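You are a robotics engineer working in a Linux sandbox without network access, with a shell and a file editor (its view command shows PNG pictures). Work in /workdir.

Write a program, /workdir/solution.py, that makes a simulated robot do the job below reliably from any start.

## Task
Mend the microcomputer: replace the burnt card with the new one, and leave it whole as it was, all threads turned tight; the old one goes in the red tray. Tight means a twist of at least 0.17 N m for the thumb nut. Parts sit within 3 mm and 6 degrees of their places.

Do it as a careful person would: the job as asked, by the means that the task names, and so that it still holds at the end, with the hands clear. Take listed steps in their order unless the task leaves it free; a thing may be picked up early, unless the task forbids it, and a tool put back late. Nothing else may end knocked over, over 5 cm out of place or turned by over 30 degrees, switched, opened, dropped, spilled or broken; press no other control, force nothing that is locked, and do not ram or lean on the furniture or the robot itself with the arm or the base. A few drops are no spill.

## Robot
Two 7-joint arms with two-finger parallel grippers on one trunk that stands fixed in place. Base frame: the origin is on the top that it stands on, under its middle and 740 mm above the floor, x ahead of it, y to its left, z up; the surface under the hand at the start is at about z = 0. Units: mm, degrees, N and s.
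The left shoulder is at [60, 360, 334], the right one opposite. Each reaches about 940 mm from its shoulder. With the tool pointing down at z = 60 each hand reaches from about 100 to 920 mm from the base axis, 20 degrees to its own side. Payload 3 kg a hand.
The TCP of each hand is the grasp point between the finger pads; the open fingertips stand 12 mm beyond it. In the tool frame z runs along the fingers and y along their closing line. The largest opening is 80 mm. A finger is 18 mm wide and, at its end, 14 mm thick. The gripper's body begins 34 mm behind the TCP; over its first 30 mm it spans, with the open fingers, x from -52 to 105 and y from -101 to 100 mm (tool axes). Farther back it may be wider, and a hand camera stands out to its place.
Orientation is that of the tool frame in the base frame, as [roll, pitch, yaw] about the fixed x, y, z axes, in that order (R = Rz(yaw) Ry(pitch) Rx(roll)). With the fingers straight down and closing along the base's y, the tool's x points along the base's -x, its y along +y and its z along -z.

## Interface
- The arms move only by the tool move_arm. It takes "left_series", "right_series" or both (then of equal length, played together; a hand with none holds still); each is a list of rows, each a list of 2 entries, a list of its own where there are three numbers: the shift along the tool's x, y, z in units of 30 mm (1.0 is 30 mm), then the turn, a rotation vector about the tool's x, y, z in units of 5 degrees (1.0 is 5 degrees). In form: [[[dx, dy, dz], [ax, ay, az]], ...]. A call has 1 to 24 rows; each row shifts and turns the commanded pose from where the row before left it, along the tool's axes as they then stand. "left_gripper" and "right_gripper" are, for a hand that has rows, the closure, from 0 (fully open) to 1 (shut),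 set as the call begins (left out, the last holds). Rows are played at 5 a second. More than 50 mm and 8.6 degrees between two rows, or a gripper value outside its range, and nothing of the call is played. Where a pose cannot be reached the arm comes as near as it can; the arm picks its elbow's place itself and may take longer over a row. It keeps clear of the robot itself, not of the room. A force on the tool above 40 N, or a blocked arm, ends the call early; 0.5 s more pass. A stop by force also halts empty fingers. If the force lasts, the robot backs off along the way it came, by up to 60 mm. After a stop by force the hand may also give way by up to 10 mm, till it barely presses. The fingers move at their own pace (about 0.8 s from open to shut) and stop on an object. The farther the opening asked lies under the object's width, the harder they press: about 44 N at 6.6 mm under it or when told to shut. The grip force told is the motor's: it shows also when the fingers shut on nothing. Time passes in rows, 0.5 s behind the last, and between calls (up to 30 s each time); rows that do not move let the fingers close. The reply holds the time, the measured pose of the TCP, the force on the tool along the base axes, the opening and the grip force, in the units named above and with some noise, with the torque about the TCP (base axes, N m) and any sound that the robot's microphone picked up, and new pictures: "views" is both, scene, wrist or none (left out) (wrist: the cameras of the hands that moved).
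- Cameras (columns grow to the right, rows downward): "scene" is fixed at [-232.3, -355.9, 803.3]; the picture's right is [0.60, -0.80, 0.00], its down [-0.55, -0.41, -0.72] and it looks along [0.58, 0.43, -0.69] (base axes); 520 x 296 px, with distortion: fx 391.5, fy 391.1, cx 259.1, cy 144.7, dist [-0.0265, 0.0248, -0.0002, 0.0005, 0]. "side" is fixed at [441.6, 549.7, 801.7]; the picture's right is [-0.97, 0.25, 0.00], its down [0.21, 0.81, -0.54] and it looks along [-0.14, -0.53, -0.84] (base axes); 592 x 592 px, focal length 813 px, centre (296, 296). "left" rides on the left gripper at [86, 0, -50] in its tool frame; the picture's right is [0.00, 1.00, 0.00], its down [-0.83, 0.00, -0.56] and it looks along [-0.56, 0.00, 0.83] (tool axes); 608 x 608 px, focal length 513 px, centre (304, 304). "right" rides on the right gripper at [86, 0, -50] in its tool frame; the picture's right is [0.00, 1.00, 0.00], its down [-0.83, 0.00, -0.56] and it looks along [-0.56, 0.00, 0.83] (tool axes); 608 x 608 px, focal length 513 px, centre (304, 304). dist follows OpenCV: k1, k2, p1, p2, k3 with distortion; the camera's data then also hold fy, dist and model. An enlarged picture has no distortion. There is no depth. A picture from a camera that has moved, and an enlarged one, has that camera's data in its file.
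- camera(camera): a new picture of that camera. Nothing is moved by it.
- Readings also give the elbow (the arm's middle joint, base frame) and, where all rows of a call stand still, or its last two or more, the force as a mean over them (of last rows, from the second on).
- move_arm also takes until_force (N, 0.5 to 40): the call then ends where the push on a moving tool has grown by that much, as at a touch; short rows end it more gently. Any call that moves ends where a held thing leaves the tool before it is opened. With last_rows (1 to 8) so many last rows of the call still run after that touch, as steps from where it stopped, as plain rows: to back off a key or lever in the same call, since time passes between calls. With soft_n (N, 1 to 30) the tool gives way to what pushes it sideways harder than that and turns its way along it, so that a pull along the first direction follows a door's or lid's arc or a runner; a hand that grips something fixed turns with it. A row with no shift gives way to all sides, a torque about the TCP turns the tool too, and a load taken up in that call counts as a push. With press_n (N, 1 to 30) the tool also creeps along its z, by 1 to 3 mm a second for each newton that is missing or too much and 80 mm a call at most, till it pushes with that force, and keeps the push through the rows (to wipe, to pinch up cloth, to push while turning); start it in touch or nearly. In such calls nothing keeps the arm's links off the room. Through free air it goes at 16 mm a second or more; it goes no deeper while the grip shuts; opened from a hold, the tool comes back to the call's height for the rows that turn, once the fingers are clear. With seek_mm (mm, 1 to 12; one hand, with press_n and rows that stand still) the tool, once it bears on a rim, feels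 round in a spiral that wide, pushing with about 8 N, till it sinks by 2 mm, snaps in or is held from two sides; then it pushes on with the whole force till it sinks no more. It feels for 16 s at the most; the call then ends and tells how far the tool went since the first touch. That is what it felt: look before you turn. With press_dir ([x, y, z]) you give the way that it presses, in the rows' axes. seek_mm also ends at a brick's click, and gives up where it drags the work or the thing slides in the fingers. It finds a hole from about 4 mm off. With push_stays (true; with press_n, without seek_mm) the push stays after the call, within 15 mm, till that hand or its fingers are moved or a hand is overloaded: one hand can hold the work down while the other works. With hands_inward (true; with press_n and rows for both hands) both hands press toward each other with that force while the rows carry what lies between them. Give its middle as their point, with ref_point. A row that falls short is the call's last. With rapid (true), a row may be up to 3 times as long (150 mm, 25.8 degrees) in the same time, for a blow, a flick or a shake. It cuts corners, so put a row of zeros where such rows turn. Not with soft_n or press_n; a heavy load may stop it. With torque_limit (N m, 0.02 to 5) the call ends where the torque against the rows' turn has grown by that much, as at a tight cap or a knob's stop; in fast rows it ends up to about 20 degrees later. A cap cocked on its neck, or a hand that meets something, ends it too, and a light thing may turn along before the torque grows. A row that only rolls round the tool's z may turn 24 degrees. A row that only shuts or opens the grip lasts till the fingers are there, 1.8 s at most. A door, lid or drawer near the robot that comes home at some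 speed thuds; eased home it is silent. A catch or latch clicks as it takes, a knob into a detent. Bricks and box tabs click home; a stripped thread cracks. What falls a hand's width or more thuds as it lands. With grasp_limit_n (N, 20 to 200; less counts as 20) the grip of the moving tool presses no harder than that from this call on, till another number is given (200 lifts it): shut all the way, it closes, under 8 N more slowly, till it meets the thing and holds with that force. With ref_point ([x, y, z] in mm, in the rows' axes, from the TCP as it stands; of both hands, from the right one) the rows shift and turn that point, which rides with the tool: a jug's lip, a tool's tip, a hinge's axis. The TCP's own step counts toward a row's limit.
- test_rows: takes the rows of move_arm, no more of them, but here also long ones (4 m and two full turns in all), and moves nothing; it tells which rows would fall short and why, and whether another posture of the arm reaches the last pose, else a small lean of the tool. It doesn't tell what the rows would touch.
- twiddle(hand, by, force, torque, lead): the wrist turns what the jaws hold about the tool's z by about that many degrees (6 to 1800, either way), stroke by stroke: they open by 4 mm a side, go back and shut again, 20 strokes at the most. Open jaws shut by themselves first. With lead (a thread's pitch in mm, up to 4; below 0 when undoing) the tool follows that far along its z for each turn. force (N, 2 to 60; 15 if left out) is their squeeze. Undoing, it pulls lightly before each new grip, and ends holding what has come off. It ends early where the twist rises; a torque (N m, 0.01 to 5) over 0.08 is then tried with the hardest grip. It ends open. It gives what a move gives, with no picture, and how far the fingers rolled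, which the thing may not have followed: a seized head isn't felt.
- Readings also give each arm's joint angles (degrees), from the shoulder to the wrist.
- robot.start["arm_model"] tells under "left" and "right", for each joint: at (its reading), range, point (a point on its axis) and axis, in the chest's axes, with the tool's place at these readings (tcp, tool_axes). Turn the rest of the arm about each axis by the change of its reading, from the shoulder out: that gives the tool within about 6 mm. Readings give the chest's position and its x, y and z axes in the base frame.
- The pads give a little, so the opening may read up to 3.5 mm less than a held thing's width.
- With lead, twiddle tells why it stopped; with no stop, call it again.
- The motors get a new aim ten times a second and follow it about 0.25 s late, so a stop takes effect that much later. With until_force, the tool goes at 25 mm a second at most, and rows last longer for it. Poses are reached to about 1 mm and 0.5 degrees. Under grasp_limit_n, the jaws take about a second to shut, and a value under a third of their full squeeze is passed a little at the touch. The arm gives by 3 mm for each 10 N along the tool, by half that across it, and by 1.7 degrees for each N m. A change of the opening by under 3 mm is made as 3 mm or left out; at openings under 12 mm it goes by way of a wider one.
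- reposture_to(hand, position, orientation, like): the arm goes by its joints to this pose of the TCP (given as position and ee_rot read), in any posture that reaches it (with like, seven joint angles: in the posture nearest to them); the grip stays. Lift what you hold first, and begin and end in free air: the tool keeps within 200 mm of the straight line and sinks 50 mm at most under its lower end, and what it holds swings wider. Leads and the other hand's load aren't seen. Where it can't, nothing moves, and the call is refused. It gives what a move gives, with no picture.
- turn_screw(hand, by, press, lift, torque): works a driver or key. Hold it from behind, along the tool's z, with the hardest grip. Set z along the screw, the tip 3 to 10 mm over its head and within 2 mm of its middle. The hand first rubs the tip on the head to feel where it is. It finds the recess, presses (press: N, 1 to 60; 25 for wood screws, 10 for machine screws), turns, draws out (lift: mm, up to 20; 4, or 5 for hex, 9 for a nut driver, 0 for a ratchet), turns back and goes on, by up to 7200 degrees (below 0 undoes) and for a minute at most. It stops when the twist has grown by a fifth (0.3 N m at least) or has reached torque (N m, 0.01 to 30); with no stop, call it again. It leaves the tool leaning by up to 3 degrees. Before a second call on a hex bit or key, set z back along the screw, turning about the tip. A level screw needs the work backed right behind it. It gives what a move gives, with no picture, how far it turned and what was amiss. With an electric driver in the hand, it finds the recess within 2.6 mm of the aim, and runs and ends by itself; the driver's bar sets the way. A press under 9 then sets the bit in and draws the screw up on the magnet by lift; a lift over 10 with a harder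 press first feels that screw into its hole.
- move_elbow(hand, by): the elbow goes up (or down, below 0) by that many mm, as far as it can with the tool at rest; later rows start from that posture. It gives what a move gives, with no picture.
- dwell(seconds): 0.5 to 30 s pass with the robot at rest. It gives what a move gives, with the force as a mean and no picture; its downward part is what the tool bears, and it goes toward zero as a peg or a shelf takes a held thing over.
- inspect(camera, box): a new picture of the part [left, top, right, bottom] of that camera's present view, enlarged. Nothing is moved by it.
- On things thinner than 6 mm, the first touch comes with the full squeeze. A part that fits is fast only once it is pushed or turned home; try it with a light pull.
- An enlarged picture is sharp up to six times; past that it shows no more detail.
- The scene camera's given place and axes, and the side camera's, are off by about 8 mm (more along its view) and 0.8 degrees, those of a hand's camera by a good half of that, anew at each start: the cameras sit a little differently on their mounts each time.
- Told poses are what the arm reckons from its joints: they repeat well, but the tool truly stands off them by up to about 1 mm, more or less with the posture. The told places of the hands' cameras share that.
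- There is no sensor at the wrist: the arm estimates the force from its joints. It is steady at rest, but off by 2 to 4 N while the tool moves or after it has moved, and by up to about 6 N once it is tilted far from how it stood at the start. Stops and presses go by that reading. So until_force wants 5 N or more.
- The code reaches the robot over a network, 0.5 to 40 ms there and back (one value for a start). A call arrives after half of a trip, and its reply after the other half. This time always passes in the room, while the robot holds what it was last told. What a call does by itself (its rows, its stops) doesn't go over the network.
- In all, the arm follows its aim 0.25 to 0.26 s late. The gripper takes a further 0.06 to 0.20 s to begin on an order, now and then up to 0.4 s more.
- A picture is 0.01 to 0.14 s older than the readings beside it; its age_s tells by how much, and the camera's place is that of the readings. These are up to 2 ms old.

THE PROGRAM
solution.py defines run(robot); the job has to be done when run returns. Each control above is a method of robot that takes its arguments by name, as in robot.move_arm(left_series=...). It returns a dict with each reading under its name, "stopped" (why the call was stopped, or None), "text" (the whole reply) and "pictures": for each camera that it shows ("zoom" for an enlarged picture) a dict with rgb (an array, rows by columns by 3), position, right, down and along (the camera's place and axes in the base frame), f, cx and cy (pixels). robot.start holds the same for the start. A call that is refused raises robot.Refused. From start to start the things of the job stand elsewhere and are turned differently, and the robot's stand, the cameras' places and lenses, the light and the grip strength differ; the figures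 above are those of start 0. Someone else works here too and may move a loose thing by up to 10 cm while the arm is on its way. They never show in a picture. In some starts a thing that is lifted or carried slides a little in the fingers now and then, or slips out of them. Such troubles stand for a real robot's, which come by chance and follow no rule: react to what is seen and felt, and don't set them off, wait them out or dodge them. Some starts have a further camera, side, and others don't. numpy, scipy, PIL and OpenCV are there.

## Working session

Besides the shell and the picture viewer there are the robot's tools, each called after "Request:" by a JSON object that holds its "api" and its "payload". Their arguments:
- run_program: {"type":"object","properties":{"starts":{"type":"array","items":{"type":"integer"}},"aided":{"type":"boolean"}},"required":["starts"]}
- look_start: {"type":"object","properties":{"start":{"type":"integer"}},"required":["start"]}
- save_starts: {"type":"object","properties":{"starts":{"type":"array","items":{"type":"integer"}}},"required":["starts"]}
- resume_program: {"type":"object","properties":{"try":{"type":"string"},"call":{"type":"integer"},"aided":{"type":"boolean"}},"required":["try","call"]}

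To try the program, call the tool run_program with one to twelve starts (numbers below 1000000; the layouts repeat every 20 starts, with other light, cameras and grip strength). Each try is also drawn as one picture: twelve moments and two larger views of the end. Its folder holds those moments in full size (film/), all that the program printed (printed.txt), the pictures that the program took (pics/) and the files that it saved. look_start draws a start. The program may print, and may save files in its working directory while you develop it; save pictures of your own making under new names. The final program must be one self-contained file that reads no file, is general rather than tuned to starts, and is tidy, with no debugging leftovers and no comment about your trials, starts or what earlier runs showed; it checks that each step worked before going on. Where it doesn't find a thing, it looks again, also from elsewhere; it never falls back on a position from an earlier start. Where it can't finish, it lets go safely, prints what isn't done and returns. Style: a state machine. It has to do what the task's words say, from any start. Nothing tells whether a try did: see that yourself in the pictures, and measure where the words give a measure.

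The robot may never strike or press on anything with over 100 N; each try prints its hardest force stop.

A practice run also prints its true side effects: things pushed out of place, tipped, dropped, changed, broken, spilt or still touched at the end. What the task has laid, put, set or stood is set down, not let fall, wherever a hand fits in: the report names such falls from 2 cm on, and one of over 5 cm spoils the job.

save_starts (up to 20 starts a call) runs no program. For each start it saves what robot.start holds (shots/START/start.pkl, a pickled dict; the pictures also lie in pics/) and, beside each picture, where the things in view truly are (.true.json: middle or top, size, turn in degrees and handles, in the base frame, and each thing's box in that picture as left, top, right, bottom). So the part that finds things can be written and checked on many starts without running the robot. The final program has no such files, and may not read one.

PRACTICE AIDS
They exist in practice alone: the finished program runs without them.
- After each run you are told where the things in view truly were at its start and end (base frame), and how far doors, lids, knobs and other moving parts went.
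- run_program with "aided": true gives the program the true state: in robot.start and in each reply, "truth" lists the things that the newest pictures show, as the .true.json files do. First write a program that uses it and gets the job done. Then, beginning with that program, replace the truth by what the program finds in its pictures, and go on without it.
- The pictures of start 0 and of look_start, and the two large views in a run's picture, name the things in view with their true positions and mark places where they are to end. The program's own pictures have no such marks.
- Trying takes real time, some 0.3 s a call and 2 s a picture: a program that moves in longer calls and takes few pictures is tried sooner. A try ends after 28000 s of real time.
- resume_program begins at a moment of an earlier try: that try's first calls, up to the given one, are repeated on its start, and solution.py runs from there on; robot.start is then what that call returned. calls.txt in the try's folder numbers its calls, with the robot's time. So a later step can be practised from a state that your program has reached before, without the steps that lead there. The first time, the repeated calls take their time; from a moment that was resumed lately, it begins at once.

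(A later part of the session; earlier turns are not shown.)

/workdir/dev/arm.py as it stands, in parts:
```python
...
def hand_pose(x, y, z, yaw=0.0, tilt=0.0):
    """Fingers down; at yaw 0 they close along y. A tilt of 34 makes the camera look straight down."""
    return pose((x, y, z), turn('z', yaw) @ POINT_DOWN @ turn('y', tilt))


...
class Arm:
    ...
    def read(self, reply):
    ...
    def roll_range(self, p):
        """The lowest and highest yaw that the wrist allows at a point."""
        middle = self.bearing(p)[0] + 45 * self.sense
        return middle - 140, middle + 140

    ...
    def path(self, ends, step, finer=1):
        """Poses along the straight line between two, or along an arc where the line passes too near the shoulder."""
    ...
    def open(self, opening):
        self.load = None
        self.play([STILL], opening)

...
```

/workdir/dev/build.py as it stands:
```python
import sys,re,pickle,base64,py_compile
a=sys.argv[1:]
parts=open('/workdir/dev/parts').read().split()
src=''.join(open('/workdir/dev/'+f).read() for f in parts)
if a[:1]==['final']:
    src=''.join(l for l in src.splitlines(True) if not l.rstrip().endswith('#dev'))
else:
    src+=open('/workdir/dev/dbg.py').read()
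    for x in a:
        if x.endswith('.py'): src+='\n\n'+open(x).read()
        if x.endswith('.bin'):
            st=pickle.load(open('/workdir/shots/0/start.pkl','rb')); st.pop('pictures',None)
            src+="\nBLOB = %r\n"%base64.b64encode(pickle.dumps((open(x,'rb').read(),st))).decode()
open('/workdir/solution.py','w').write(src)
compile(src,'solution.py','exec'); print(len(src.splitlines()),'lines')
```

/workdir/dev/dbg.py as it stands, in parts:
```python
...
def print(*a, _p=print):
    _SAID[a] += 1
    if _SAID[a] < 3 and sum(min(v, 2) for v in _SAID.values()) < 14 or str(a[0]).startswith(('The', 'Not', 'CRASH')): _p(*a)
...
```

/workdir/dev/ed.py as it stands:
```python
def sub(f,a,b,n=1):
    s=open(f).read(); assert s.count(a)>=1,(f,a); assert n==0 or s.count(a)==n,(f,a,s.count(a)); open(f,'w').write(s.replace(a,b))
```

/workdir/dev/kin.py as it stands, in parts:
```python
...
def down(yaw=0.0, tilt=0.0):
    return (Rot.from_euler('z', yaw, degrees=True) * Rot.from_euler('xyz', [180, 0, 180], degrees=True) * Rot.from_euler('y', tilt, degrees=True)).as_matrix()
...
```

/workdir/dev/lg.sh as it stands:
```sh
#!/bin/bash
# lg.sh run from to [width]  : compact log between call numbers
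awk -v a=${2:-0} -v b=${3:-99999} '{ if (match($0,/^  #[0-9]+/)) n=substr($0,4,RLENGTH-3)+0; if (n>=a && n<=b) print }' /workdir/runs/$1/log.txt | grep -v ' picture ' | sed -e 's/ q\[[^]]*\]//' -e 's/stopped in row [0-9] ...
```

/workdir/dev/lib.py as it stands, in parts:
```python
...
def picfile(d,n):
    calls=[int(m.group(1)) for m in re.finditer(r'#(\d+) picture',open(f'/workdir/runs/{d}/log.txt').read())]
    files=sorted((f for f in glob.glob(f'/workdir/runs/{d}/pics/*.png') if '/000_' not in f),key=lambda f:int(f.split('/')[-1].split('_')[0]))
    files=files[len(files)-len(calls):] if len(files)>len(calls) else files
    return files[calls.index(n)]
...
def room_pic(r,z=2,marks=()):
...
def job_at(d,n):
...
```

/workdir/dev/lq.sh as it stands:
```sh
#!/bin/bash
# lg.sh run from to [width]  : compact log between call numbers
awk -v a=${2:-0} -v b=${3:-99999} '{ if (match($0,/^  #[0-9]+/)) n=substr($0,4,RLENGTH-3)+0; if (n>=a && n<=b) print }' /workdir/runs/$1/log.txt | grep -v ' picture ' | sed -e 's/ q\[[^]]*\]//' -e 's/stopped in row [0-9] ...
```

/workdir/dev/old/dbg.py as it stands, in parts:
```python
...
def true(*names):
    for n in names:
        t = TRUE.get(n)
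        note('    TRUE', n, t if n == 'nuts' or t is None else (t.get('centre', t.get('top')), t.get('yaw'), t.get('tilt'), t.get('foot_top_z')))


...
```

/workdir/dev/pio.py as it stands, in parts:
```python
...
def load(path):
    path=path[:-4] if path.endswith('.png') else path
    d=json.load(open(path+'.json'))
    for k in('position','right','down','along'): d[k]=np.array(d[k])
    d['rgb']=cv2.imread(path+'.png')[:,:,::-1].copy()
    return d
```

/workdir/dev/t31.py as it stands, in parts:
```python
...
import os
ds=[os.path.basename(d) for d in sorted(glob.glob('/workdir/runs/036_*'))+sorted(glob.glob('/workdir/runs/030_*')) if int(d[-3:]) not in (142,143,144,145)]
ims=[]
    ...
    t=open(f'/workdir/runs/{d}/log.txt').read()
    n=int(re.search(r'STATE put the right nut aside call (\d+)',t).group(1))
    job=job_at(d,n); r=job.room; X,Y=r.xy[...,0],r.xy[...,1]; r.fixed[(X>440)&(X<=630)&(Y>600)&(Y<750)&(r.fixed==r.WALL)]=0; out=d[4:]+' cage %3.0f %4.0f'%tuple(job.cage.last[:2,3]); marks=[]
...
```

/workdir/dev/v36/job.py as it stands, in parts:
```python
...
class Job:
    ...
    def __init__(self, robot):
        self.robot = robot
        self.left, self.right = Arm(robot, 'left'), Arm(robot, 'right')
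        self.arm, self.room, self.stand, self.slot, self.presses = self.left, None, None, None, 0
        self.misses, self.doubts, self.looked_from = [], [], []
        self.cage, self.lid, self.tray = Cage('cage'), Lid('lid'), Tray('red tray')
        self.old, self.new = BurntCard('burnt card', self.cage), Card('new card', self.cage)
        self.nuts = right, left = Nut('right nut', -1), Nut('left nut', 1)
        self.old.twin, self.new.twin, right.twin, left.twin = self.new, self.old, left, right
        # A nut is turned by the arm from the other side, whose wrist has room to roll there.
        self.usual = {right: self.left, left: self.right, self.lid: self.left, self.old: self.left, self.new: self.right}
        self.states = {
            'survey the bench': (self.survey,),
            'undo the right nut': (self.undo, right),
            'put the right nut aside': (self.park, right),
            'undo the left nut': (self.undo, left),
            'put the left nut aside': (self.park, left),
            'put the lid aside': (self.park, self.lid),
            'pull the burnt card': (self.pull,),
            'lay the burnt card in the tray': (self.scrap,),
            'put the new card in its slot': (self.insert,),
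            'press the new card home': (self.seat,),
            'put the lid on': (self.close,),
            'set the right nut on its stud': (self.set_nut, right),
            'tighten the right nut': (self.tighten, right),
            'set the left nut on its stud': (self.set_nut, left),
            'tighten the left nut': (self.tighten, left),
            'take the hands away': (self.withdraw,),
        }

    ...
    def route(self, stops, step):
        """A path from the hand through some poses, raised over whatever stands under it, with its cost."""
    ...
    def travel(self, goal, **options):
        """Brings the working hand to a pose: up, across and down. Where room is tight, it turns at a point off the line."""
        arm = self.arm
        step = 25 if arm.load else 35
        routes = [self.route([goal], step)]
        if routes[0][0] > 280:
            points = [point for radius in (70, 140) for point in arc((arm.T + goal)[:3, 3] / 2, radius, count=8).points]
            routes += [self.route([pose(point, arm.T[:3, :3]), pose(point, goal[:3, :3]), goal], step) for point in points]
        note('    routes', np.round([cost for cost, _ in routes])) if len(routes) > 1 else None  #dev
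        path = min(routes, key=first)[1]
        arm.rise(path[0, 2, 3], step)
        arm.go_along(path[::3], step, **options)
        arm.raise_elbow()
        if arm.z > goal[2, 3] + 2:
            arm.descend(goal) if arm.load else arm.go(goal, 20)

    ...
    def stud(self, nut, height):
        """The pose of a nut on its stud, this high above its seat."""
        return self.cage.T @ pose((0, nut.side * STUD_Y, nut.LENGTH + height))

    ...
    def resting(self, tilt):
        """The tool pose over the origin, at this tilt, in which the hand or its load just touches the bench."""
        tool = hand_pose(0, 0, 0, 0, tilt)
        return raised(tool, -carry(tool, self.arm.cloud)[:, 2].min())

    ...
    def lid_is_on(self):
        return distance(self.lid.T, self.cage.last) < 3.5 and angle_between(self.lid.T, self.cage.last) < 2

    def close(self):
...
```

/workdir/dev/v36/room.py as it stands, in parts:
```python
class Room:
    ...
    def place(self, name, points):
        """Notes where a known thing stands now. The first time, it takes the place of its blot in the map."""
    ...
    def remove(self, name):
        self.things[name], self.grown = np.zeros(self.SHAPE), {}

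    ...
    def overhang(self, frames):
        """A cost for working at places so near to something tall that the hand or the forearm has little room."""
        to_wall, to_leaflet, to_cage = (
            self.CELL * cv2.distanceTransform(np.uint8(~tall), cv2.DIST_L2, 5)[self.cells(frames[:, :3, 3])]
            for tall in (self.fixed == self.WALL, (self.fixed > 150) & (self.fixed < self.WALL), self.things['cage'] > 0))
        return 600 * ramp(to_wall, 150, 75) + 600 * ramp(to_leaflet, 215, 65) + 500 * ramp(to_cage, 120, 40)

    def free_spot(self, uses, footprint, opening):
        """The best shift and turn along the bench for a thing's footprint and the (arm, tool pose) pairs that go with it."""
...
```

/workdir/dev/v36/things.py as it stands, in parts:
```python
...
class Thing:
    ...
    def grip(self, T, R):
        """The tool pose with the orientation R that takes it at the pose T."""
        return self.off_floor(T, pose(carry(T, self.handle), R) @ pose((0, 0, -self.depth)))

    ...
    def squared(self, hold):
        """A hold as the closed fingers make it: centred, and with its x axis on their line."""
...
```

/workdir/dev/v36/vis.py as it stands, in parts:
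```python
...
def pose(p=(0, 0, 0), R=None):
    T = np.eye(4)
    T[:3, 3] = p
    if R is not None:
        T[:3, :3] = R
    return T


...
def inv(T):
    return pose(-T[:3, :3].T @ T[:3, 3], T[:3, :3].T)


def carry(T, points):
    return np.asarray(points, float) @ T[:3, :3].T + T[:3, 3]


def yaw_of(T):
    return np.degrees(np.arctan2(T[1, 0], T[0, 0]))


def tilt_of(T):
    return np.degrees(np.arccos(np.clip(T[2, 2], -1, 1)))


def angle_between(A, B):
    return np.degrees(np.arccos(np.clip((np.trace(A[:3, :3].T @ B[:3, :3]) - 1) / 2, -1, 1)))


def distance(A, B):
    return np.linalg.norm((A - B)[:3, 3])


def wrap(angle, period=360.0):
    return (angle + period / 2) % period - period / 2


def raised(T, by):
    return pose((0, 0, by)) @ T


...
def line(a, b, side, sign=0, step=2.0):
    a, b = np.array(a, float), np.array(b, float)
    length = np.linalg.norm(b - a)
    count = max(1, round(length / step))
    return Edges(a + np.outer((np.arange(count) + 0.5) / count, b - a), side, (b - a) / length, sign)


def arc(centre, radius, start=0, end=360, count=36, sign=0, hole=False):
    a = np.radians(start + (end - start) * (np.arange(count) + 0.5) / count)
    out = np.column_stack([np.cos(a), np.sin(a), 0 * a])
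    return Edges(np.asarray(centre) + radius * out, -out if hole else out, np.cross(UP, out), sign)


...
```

```bash
cd /workdir; python - <<'EOF'
import json,glob
for f in sorted(glob.glob('shots/8/pics/*.true.json'))[:4]:
    d=json.load(open(f))
    for t in (d if isinstance(d,list) else d.get('things',d.get('truth',[]))):
        if 'leaflet' in str(t.get('name')): print(f,t)
EOF
ls runs/037_start168/pics | tail -8; python - <<'EOF'
import cv2,numpy as np,glob
fs=sorted(glob.glob('/workdir/runs/037_start168/pics/*_left.png'))
ims=[cv2.imread(f) for f in (fs[3],fs[-2],fs[-1])]
cv2.imwrite('/workdir/dev/v.png',np.hstack([cv2.resize(i,(500,500)) for i in ims]))
EOF
```

```text
shots/8/pics/000_left.true.json {'name': 'leaflet', 'centre': [590.0, -570.0, 133.0], 'size': [420.0, 193.0, 265.0], 'yaw': -90.0, 'tilt': 0, 'foot_top_z': [0.0, 265.0]}
shots/8/pics/000_left.true.json {'name': 'leaflet', 'centre': [494.0, -38.0, 133.0], 'size': [420.0, 193.0, 265.0], 'yaw': -104.0, 'tilt': 0, 'foot_top_z': [0.0, 265.0], 'box': [227, 0, 608, 96]}
shots/8/pics/000_right.true.json {'name': 'leaflet', 'centre': [590.0, -570.0, 133.0], 'size': [420.0, 193.0, 265.0], 'yaw': -90.0, 'tilt': 0, 'foot_top_z': [0.0, 265.0], 'box': [0, 127, 537, 608]}
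shots/8/pics/000_right.true.json {'name': 'leaflet', 'centre': [494.0, -38.0, 133.0], 'size': [420.0, 193.0, 265.0], 'yaw': -104.0, 'tilt': 0, 'foot_top_z': [0.0, 265.0], 'box': [578, 134, 608, 195]}
shots/8/pics/000_scene.true.json {'name': 'leaflet', 'centre': [590.0, -570.0, 133.0], 'size': [420.0, 193.0, 265.0], 'yaw': -90.0, 'tilt': 0, 'foot_top_z': [0.0, 265.0], 'box': [123, 79, 206, 156]}
shots/8/pics/000_scene.true.json {'name': 'leaflet', 'centre': [494.0, -38.0, 133.0], 'size': [420.0, 193.0, 265.0], 'yaw': -104.0, 'tilt': 0, 'foot_top_z': [0.0, 265.0], 'box': [21, 94, 213, 274]}
shots/8/pics/000_side.true.json {'name': 'leaflet', 'centre': [590.0, -570.0, 133.0], 'size': [420.0, 193.0, 265.0], 'yaw': -90.0, 'tilt': 0, 'foot_top_z': [0.0, 265.0], 'box': [0, 0, 195, 214]}
shots/8/pics/000_side.true.json {'name': 'leaflet', 'centre': [494.0, -38.0, 133.0], 'size': [420.0, 193.0, 265.0], 'yaw': -104.0, 'tilt': 0, 'foot_top_z': [0.0, 265.0], 'box': [0, 140, 173, 413]}
034_left.json
034_left.png
091_left.json
091_left.png
098_left.json
098_left.png
100_left.json
100_left.png
```

View /workdir/dev/v.png

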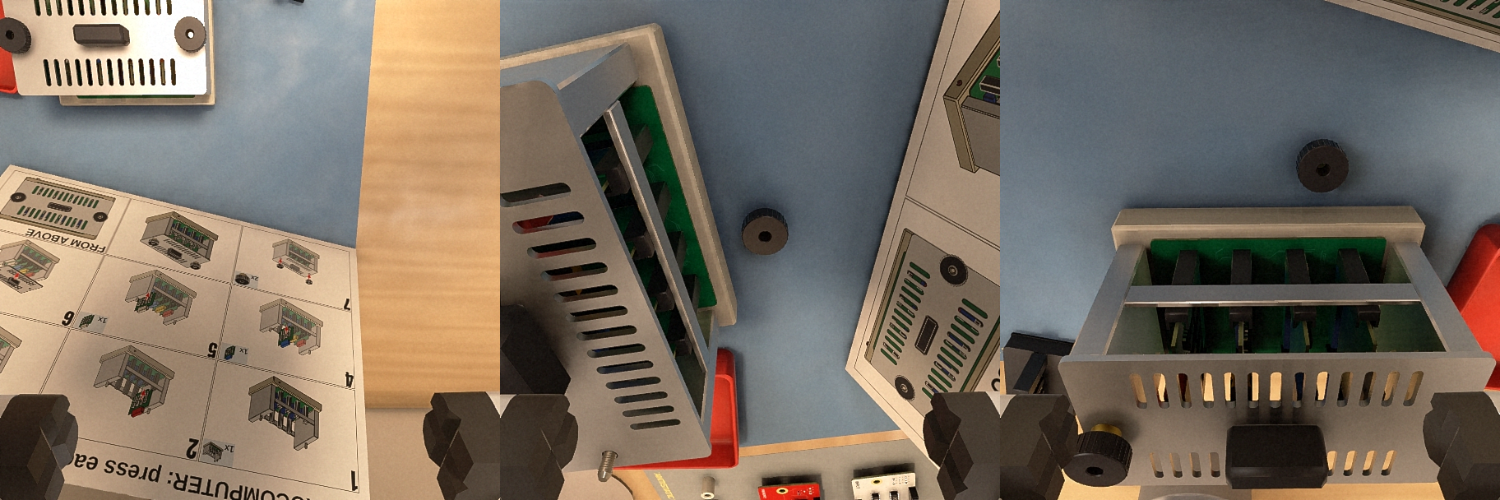

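```bash
cd /workdir/dev; grep -n -E "TROUBLE|STATE|seated" ../runs/037_start181/log.txt | sed -n 10,34p | cut -c1-140; for s in 167 173 174; do grep -B9 "does not go into" ../runs/037_start$s/log.txt | grep -E "hold|AT new|AT cage|feel" | cut -c1-110; done
```

```text
285:STATE pull the burnt card call 186
324:STATE lay the burnt card in the tray call 201
336:STATE lay the burnt card in the tray call 208
344:STATE put the new card in its slot call 213
442:STATE press the new card home call 245
462:    seated False [0.03 -0.34 0.25 | 0.00 0.16 -0.00] 0.9838709677419355
464:TROUBLE press the new card home the new card has not snapped in
466:STATE press the new card home call 253
505:    seated False [0.00 -0.32 0.33 | -0.00 -0.09 -0.00] 0.9838709677419355
507:STATE put the lid on call 267
574:STATE put the lid on call 298
613:STATE put the lid on call 318
652:STATE put the lid on call 338
700:TROUBLE put the lid on the lid does not go over the studs
703:STATE put the lid on call 367
734:TROUBLE put the lid on the lid has moved
737:STATE put the lid on call 376
868:STATE put the lid on call 445
871:STATE set the right nut on its stud call 445
939:STATE tighten the right nut call 465
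1055:STATE set the left nut on its stud call 530
1100:STATE tighten the left nut call 556
1208:STATE take the hands away call 615
    hold [0.64 -0.75 4.80 | 173.50 -1.25 -90.28] lean -6.5 share 0.80
    AT new card [280.7 102.1 114.4] yaw 0.9 tilt 2.3
    AT cage [280.6  87.7  58. ] yaw 0.1 tilt 0.0
  #234 t409.0 R feel<insert p[279.7 102.8 134.5] y89.7 F[1.0, 1.0, 3.1] T-0.1 w35.0 q[82, 12, -17, 139, 12, 23
    hold [0.21 0.13 1.95 | -174.73 0.06 -90.04] lean 5.3 share 0.86
    AT new card [278.2  54.7 115.6] yaw 0.3 tilt 0.4
    AT cage [278.2  41.3  58. ] yaw 0.2 tilt 0.0
  #239 t411.8 R feel<insert p[278.0 55.6 140.3] y90.1 F[1.0, -1.8, 2.6] T-0.1 w34.8 q[60, 7, 2, 140, -4, 36, -
    hold [-0.30 0.96 2.09 | -178.97 0.39 -90.29] lean 1.0 share 0.76
    AT new card [228.1   4.2 116.2] yaw 0.5 tilt 0.2
    AT cage [229.  -10.2  58. ] yaw 0.5 tilt 0.0
  #234 t424.6 R feel<insert p[230.1 3.1 113.3] y90.2 F[-0.4, -2.0, -0.1] T-0.03 w35.1 q[87, 2, -22, 155, 2, 23
```

```bash
cd /workdir/dev; ./lq.sh 037_start181 213 254 140 | grep -v -E "routes|go<|raise_el|AT cage" | head -40; echo ...; ./lq.sh 037_start181 267 445 140 | grep -E "STATE|TROUBLE|hold|feel|ease|AT lid|examine|spot|grip |drag|pinch" | head -90
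```

```text
examine burnt card [ 103.49 -156.95   60.5 ] 1.23 [106.20 -135.52 10.55 | -85.05 -0.27 11.48]
AT burnt card [ 113.2 -169.7    7.5] yaw 11.5 tilt 85.1
STATE put the new card in its slot call 213
#214 t389.1 L travel<withdraw<use p[178.9 41.8 359.1] y-89.2 F[0.2, -0.6, -3.6] T-0.01 w80.0 
#216 t392.7 L swing<stand_by<withdraw p[439.6 360.2 400.0] y0.3 F[-0.3, 0.7, -1.2] T-0.19 w80.0 
#217 t395.8 L swing<stand_by<withdraw p[110.8 947.4 399.7] y85.1 F[2.7, 0.7, 0.4] T-0.29 w80.0 
#218 t398.9 R swing<use<insert p[440.2 -359.8 400.1] y-0.2 F[0.2, 0.3, 0.6] T-0.14 w35.6 
#219 t401.7 R swing<use<insert p[178.0 40.7 359.8] y90.8 F[-0.4, 0.3, -0.6] T-0.08 w35.6 
#220 t403.6 R travel<views_of<locate p[110.3 147.0 212.1] y120.0 F[-0.7, 0.2, 0.0] T-0.25 w80.0 
#222 t409.0 R travel<views_of<locate p[174.1 101.3 198.5] y-0.3 F[-1.5, -1.4, -0.2] T-0.4 w80.0 
#223 t410.1 R travel<views_of<locate p[183.8 184.7 185.7] y0.1 F[-0.4, -1.0, 0.7] T-0.29 w80.0 
examine new card [ 89.86 184.19  68.  ] 1.24 [87.84 186.26 75.28 | 0.71 -0.09 -6.36]
AT new card [ 87.8 186.3  40.3] yaw -6.4 tilt 0.0
grip right 16.4 tight 3 [87.54 183.58 77.74 | -180 15 -96.36]
#225 t420.6 R travel<take<fetch p[175.6 148.3 149.9] y83.6 F[0.2, -0.8, -0.3] T-0.05 w49.0 
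#226 t422.4 R travel<take<fetch p[86.4 173.0 150.2] y83.5 F[-0.4, 0.2, -1.3] T-0.28 w49.0 
AT new card [ 88.6 186.4  40.5] yaw -6.2 tilt 0.0
#230 t426.1 R feel<approach<grasp p[88.0 182.6 83.7] y83.8 F[0.3, -0.9, 0.6] T-0.25 w49.0 
#231 t427.4 R feel<approach<grasp p[88.7 183.5 78.3] y84.2 F[0.4, 0.6, -0.1] T-0.05 w49.0 
#232 t429.2 R shut<grasp<take p[88.9 183.5 78.3] y84.2 F[0.3, 0.5, -0.4] T-0.02 w35.0 
#233 t433.3 R feel<lift<take p[88.5 182.8 122.9] y84.3 F[-0.1, 0.0, 0.6] T-0.24 w35.0 
hold [-1.45 0.79 3.15 | 165.99 -0.08 -89.34] lean -14.0 share 0.77
AT new card [ 87.9 185.6  85.2] yaw -6.3 tilt 0.8
#236 t437.2 R travel<insert p[178.5 52.4 199.6] y90.9 F[0.2, 0.8, -0.2] T-0.17 w35.0 
hold [-1.51 0.42 3.17 | 166.04 -0.29 -89.73] lean -14.0 share 0.75
AT new card [179.7  54.3 116. ] yaw 0.2 tilt 0.1
#245 t448.8 R feel<insert p[179.0 52.1 103.6] y90.2 F[-0.3, -5.7, 0.4] T-0.07 w35.0 heard: snap | TOUCH
STATE press the new card home call 245
#246 t451.4 R seat p[179.0 52.2 103.5] y90.2 F[-4.2, -15.5, 29.5] T-0.1 w35.0 
#247 t452.4 R seat p[179.0 52.2 103.5] y90.1 F[-0.7, -7.3, 5.9] T0.01 w35.0 
AT new card [178.6  54.4  65.8] yaw -0.1 tilt 0.0
#248 t453.8 R open<release<seat p[179.0 52.1 103.4] y90.1 F[-0.6, 0.1, 0.1] T0.01 w50.0 
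#251 t456.5 R travel<see_cage<seat p[179.5 41.0 164.2] y89.5 F[-1.0, 0.6, -1.1] T-0.15 w50.0 
seated False [0.03 -0.34 0.25 | 0 0.16 -0] 0.9838709677419355
AT new card [178.2  53.3  65.9] yaw -0.2 tilt 0.2
TROUBLE press the new card home the new card has not snapped in
#253 t459.5 R feel<back_off p[179.1 41.5 209.7] y89.6 F[-0.3, -0.6, 0.1] T-0.22 w50.0 
STATE press the new card home call 253
#254 t460.4 R travel<see_cage<seat p[178.1 39.8 165.0] y90.0 F[-0.4, 0.3, 0.0] T-0.18 w50.0 
...
STATE put the lid on call 267
grip left 1.3 tight 0 [435.41 596.53 17.42 | 180 0 90.39]
grip left 1.3 tight 0 [435.41 596.53 17.42 | 180 0 90.39]
AT lid [435.6 596.2  13.3] yaw 0.4 tilt 0.0
#281 t503.3 L feel<approach<grasp p[436.0 596.7 23.6] y-89.5 F[-0.6, 1.5, -0.8] T-0.01 w33.6 
#282 t504.6 L feel<approach<grasp p[435.2 596.0 18.1] y-89.4 F[-0.4, 0.3, -1.3] T-0.02 w33.6 
#284 t507.6 L feel<lift<take p[435.3 596.2 34.0] y-89.5 F[0.1, 0.4, -2.8] T-0.05 w13.8 
hold [0.35 -0.11 15.45 | -179.83 -0.43 89.75] lean -0.2 share 1
AT lid [435.3 596.5  29. ] yaw 0.7 tilt 0.4
hold [0.13 0.06 15.63 | -179.95 -0.34 89.67] lean -0.0 share 0.98
AT lid [178.6  38.8 146.3] yaw 0.6 tilt 0.2
#294 t522.6 L feel<ease_on<close p[177.7 39.6 124.1] y-89.8 F[0.0, 0.4, -1.5] T-0.05 w13.8 TOUCH
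#295 t539.9 L ease_on<close p[179.2 42.0 119.9] y-86.2 F[2.7, 8.7, 3.6] T-0.61 w13.8 the left tool went since the first touch: [1.3, 2.7, -0
AT lid [179.3  42.1 114.8] yaw 4.1 tilt 0.0
#296 t541.9 L open<release<close p[179.2 42.0 119.9] y-86.6 F[0.7, 0.9, -1.9] T-0.15 w33.8 
#297 t543.2 L go<release<close p[177.6 40.5 164.1] y-85.6 F[0.3, 0.6, -0.5] T-0.09 w33.8 
AT lid [178.9  42.5 115.2] yaw 3.5 tilt 0.0
STATE put the lid on call 298
grip left 0.5 tight 0 [178.86 42.53 119.67 | 180 0 93.45]
AT lid [178.6  42.3 115.4] yaw 3.5 tilt 0.0
#302 t547.0 L feel<approach<grasp p[179.3 42.5 126.4] y-86.8 F[2.9, 0.5, 0.5] T-0.02 w33.8 
#303 t548.5 L feel<approach<grasp p[178.4 42.2 119.7] y-86.4 F[0.4, 0.4, 0.5] T-0.03 w33.8 
#305 t551.5 L feel<lift<take p[178.6 42.3 135.9] y-86.4 F[1.2, 0.7, -4.7] T-0.16 w13.8 
hold [0.49 0 14.66 | 179.73 -0.33 89.91] lean 0.3 share 1
AT lid [178.6  42.8 131.7] yaw 3.7 tilt 0.5
hold [0.23 -0.30 14.87 | 179.69 -0.32 89.73] lean 0.3 share 1
AT lid [178.2  40.3 145.7] yaw 0.7 tilt 0.0
#314 t557.7 L feel<ease_on<close p[178.4 38.8 133.5] y-89.6 F[1.0, -1.9, 0.3] T-0.12 w13.6 TOUCH
#315 t565.3 L ease_on<close p[178.9 41.8 120.6] y-87.3 F[0.8, 0.3, -1.1] T-0.03 w13.6 the left tool went since the first touch: [0.5, 2.0, -
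AT lid [178.6  42.4 116.2] yaw 3.0 tilt 0.0
#316 t566.6 L open<release<close p[178.9 41.8 120.6] y-87.3 F[0.5, 0.7, -0.4] T-0.03 w33.6 
#317 t567.7 L go<release<close p[179.1 41.4 165.7] y-87.3 F[0.9, -0.4, -1.6] T-0.2 w33.6 
AT lid [178.4  42.1 115.3] yaw 3.1 tilt 0.0
STATE put the lid on call 318
grip left 0.5 tight 0 [178.41 42.07 119.77 | 180 0 93.07]
AT lid [178.5  42.2 115.4] yaw 3.0 tilt 0.0
#322 t571.7 L feel<approach<grasp p[178.8 42.6 125.3] y-86.8 F[1.0, -1.1, 0.9] T0.1 w33.6 
#323 t573.0 L feel<approach<grasp p[178.7 42.5 120.8] y-86.8 F[1.8, 0.9, 1.2] T-0.01 w33.6 
#325 t576.0 L feel<lift<take p[178.6 42.0 136.6] y-86.8 F[0.8, 1.8, -2.8] T-0.06 w13.8 
hold [-0.21 -0.37 15.78 | 179.75 -0.31 89.84] lean 0.2 share 1
AT lid [178.3  41.8 131.3] yaw 3.4 tilt 0.4
hold [-0.33 -0.62 15.68 | 179.76 -0.37 89.74] lean 0.2 share 0.99
AT lid [177.7  39.6 145.9] yaw 0.9 tilt 0.0
#334 t582.0 L feel<ease_on<close p[178.3 40.0 134.7] y-89.3 F[3.2, 0.1, -0.2] T0.04 w13.6 TOUCH
#335 t590.9 L ease_on<close p[179.3 42.9 120.6] y-87.5 F[1.3, 0.3, -0.3] T-0.07 w13.8 the left tool went since the first touch: [1.0, 3.1, -
AT lid [178.7  42.5 115.4] yaw 2.8 tilt 0.0
#336 t591.8 L open<release<close p[179.3 42.9 120.6] y-87.5 F[1.3, 0.4, 0.3] T-0.06 w33.8 
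#337 t592.9 L go<release<close p[178.9 43.6 165.5] y-87.5 F[0.5, -2.7, -2.0] T0.03 w33.8 
AT lid [178.9  42.8 115.4] yaw 2.9 tilt 0.0
STATE put the lid on call 338
grip left 0.5 tight 0 [178.93 42.75 119.88 | 180 0 92.91]
AT lid [178.8  42.9 115.4] yaw 2.9 tilt 0.0
#342 t596.9 L feel<approach<grasp p[179.0 43.1 125.7] y-87.0 F[1.2, 0.6, -1.1] T0.05 w33.8 
#343 t598.2 L feel<approach<grasp p[178.9 43.1 120.0] y-87.5 F[1.1, 0.1, 1.6] T-0.1 w33.8 
#345 t601.2 L feel<lift<take p[178.7 43.6 136.4] y-87.5 F[0.5, 1.7, -1.7] T-0.11 w13.6 
hold [-0.10 -0.10 15.24 | 179.94 -0.36 89.72] lean 0.1 share 0.98
AT lid [178.7  43.5 131.7] yaw 2.8 tilt 0.4
hold [-0.19 -0.24 15.32 | 179.91 -0.38 89.69] lean 0.1 share 1
AT lid [177.3  39.7 145.6] yaw 0.8 tilt 0.4
#354 t607.3 L feel<ease_on<close p[178.4 39.1 133.9] y-89.7 F[-1.0, 0.4, 2.3] T-0.1 w13.8 TOUCH
#355 t618.3 L ease_on<close p[179.8 41.8 126.6] y-88.2 F[-0.5, 0.2, 0.5] T0.05 w13.8 the left tool went since the first touch: [1.4, 3.0, -7
spot [436 596 0 | 0 0 -90]
#361 t631.9 L feel<lower<touch_bench p[436.3 595.9 26.8] y-90.3 F[-0.5, -0.4, -0.5] T-0.05 w13.8 
#362 t634.5 L feel<lower<touch_bench p[436.2 596.0 17.9] y-90.3 F[-0.5, 0.6, 0.2] T-0.07 w13.8 TOUCH
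AT lid [436.  595.8  13.1] yaw 0.0 tilt 0.0
#363 t635.6 L open<release<put_down p[436.2 596.0 17.9] y-90.3 F[2.1, -1.0, 0.7] T0.01 w33.8 
#364 t636.7 L go<release<put_down p[436.3 595.8 62.6] y-90.3 F[1.7, 1.0, -1.8] T-0.08 w33.8 
AT lid [435.9 595.7  12.8] yaw 0.1 tilt 0.0
TROUBLE put the lid on the lid does not go over the studs
#367 t640.2 L feel<back_off p[436.5 596.0 108.2] y-89.8 F[-1.0, 0.9, -2.6] T-0.09 w43.8 
STATE put the lid on call 367
grip left 1.3 tight 0 [435.89 595.72 17.28 | -180 0 90.08]
grip left 1.3 tight 0 [435.89 595.72 17.28 | -180 0 90.08]
AT lid [462.6 674.6  12.8] yaw -0.5 tilt 0.0
TROUBLE put the lid on the lid has moved
#376 t659.5 L feel<back_off p[435.1 595.1 106.5] y-89.8 F[-0.5, 0.8, -1.4] T-0.05 w43.8 
STATE put the lid on call 376
drag left 4.1 [462.12 626.58 19.56 | 180 0 170] [446.90 606.74 19.56 | 180 0 170]
#380 t674.9 L travel<drag<bring_out p[401.0 371.1 240.7] y-10.1 F[1.0, 0.2, -1.7] T0.0 w11.8 
#381 t677.4 L travel<drag<bring_out p[462.9 627.1 150.4] y-10.2 F[0.5, -0.5, 0.0] T0.1 w11.8 
#382 t678.9 L go<travel<drag p[462.3 626.1 64.7] y-10.1 F[0.9, 0.1, -1.8] T0.03 w11.8 
#383 t681.0 L feel<drag<bring_out p[462.3 626.9 27.9] y-10.1 F[0.3, 0.7, 0.8] T-0.11 w11.8 
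#384 t684.1 L feel<drag<bring_out p[462.9 626.6 15.2] y-9.6 F[0.2, 0.7, 2.0] T0.0 w11.8 TOUCH
#385 t687.0 L drag<bring_out<take p[447.6 607.6 15.4] y-9.6 F[0.9, 3.0, 4.0] T-0.05 w11.6 
#386 t688.1 L go<drag<bring_out p[447.0 607.2 58.7] y-9.6 F[-0.5, 1.5, -1.0] T-0.14 w11.8 
examine lid [447.36 654.74   2.26] 1.32 [458.53 678.40 1.82 | -0.30 -0.15 -1.45]
AT lid [458.5 678.4  12.3] yaw -1.4 tilt 0.0
drag left 4.4 [481.85 611.79 19.12 | 180 0 160] [472.29 588.69 19.12 | 180 0 160]
#392 t702.3 L travel<drag<bring_out p[482.7 612.2 150.4] y-20.0 F[-0.3, 0.8, 1.4] T-0.14 w12.0 
#393 t703.8 L go<travel<drag p[482.4 611.6 63.6] y-19.8 F[1.3, 0.5, -0.3] T-0.02 w12.0 
```

```bash
cd /workdir/dev; ./py <<'EOF'
from ed import sub
sub('job.py','''        return distance(self.lid.T, self.cage.last) < 3.5 and angle_between(self.lid.T, self.cage.last) < 2
''','''        """It lies this low only with the studs in its holes. The cage may have shifted a little as it went on."""
        offset = inv(self.cage.last) @ self.lid.T
        return np.all(np.abs(offset[:3, 3]) < (12, 12, 2.5)) and tilt_of(offset) < 2 and abs(wrap(yaw_of(offset), 180)) < 10
''')
EOF
grep -n "def wrap" -A3 vis.py; grep -n "def yaw_of" -A3 vis.py; grep -n "def tilt_of" -A3 vis.py; grep -n "def angle_between" -A3 vis.py
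cat > t36.py <<'EOF'
from lib import *
import os
ds=[os.path.basename(d) for d in sorted(glob.glob('/workdir/runs/037_*'))+sorted(glob.glob('/workdir/runs/036_*'))]
seen=set(); ims=[]
def routes_of(job,goal):
    arm=job.arm; step=25
    routes=[job.route([goal],step)]
    points=[point for radius in (70,140) for point in arc((arm.T+goal)[:3,3]/2,radius,count=8).points]
    if routes[0][0]>280: routes+=[job.route([pose(point,arm.T[:3,:3]),pose(point,goal[:3,:3]),goal],step) for point in points]
    return routes
for d in ds:
    if int(d[-3:])%20 in seen: continue
    seen.add(int(d[-3:])%20)
    t=open(f'/workdir/runs/{d}/log.txt').read()
    n=int(re.search(r'STATE put the right nut aside call (\d+)',t).group(1))
    job=job_at(d,n); r=job.room; im=room_pic(r,1,[]); base=im.copy(); lines=[]
    for thing,arm in ((job.nuts[0],job.left),(job.nuts[1],job.right),(job.lid,job.left)):
        job.arm=arm
        if thing is job.lid:
            arm.T=raised(job.cage.T@hand_pose(0,0,15,-90),16); arm.hold=inv(job.cage.T@hand_pose(0,0,14,-90))@job.cage.T; arm.width=14
        else:
            N=job.stud(thing,22); arm.T=thing.grip(N,hand_pose(0,0,0,arm.roll_range(N[:3,3])[1])[:3,:3]); arm.hold=thing.squared(inv(arm.T)@N); arm.width=23.5
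        arm.load=thing; r.remove(thing.name); tool=job.resting(0); again=hand_pose(0,0,18)
        spot=r.free_spot([(arm,raised(tool,4)),(arm,again)],carry(tool@arm.hold,thing.cloud),thing.opening)
        R=routes_of(job,raised(spot@tool,30))
        a=min(R,key=first); b=min(R,key=lambda q:q[0]+r.overhang(q[1]).sum()/250)
        lines+=[(a[1],(0,0,255)),(b[1],(0,200,0))]
        r.place(thing.name,carry(spot@tool@arm.hold,thing.cloud))
    H=np.max([r.fixed,r.things['cage'],r.things.get('stand',r.fixed*0),r.things['red tray']],0)
    im=cv2.cvtColor(np.uint8(255-np.clip(H,0,300)*0.7-30*(H>0)),cv2.COLOR_GRAY2BGR)[:170,80:330]; im=cv2.resize(im,None,fx=1.5,fy=1.5,interpolation=0)
    for p,c in lines:
        uv=((p[:,:2,3]-r.CORNER)/r.CELL-(0,80))*1.5
        cv2.polylines(im,[np.int32(uv[:,::-1])],False,c,3 if c[2] else 1)
    cv2.putText(im,d[-3:],(3,14),0,0.5,(255,0,0)); ims.append(im)
while len(ims)%4: ims.append(ims[0]*0)
cv2.imwrite('v.png',np.vstack([np.hstack(ims[k:k+4]) for k in range(0,len(ims),4)]))
EOF
python build.py; ./py < t36.py
```

```text
68:def wrap(angle, period=360.0):
69-    return (angle + period / 2) % period - period / 2
70-
71-
52:def yaw_of(T):
53-    return np.degrees(np.arctan2(T[1, 0], T[0, 0]))
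54-
55-
56:def tilt_of(T):
57-    return np.degrees(np.arccos(np.clip(T[2, 2], -1, 1)))
58-
59-
60:def angle_between(A, B):
61-    return np.degrees(np.arccos(np.clip((np.trace(A[:3, :3].T @ B[:3, :3]) - 1) / 2, -1, 1)))
62-
63-
2330 lines
```

View /workdir/dev/v.png

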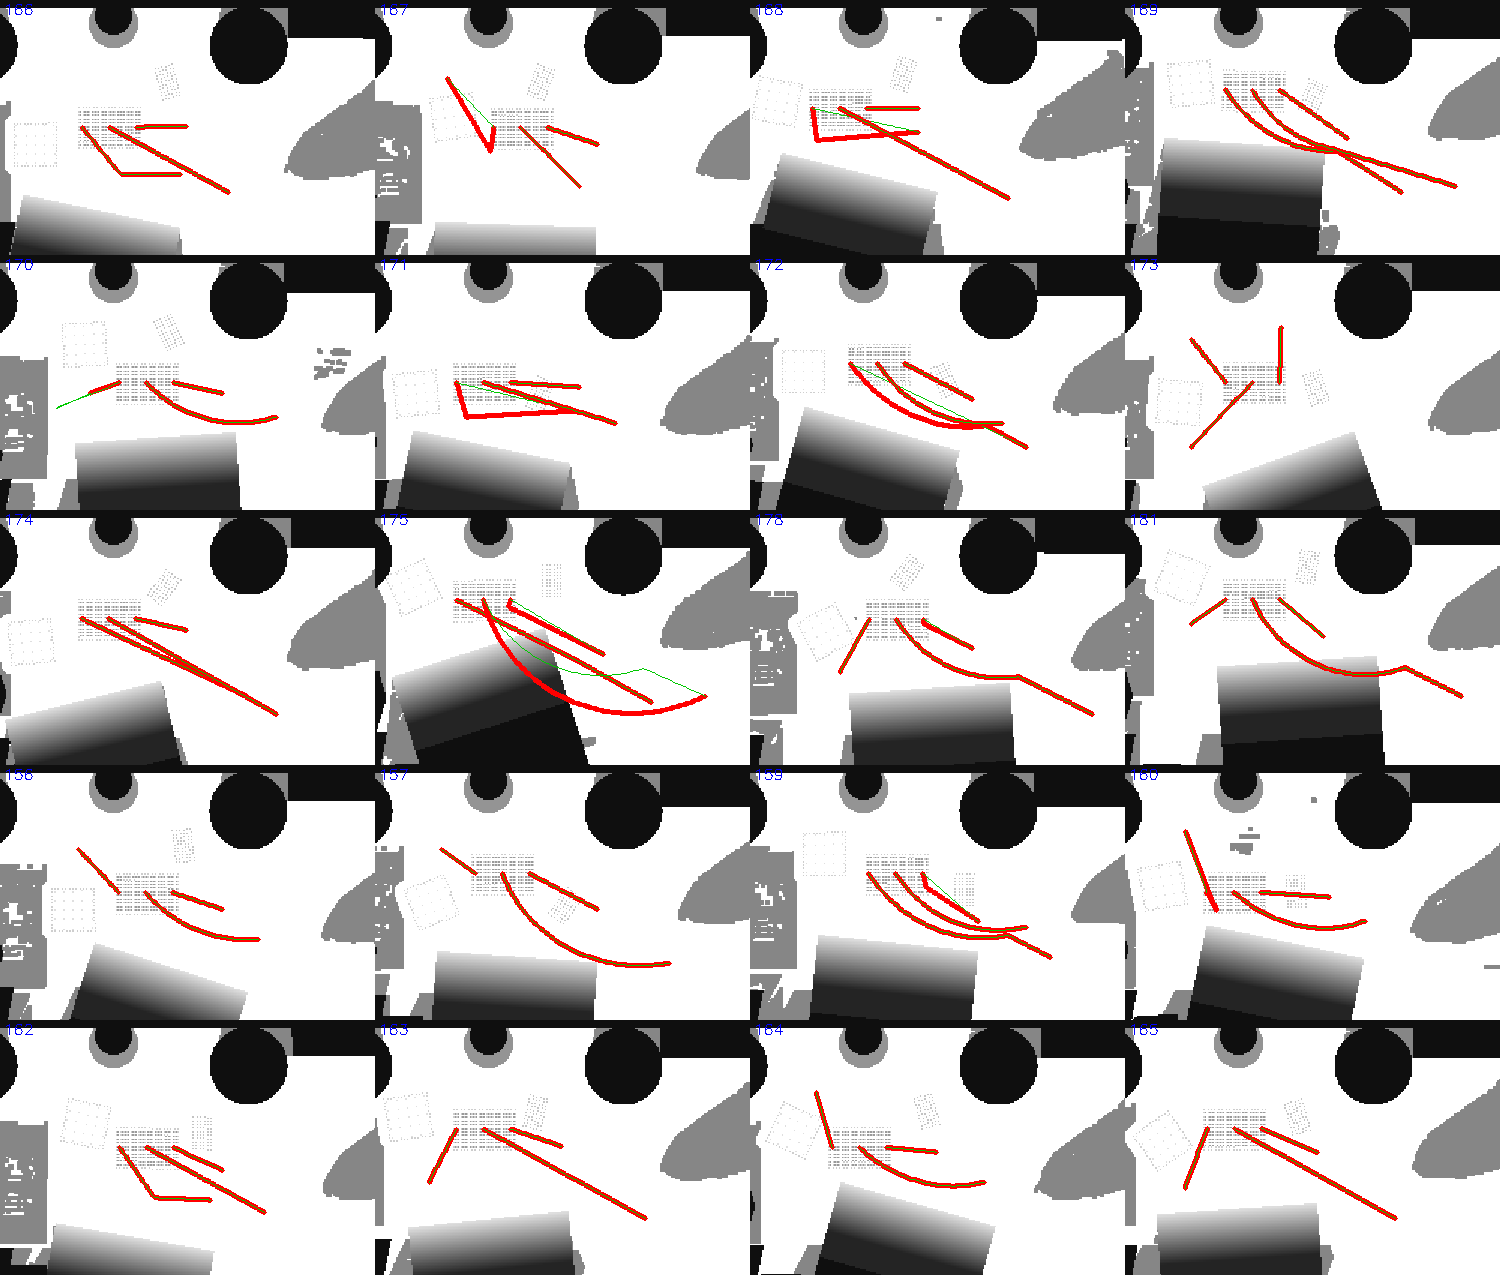

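```bash
cd /workdir/dev; ./py <<'EOF'
from ed import sub
sub('job.py','''        """Brings the working hand to a pose: up, across and down. Where room is tight, it turns at a point off the line."""
''','''        """Brings the working hand to a pose: up, across and down.

        Where room is tight, it turns at a point off the line; with a load, rather not over a gap too narrow for the hand.
        """
''')
sub('job.py','''        path = min(routes, key=first)[1]
''','''        path = min(routes, key=lambda route: route[0] + bool(arm.load) * self.room.overhang(route[1]).sum() / 250)[1]
''')
EOF
python build.py h_cards.py
```

```text
2361 lines
```

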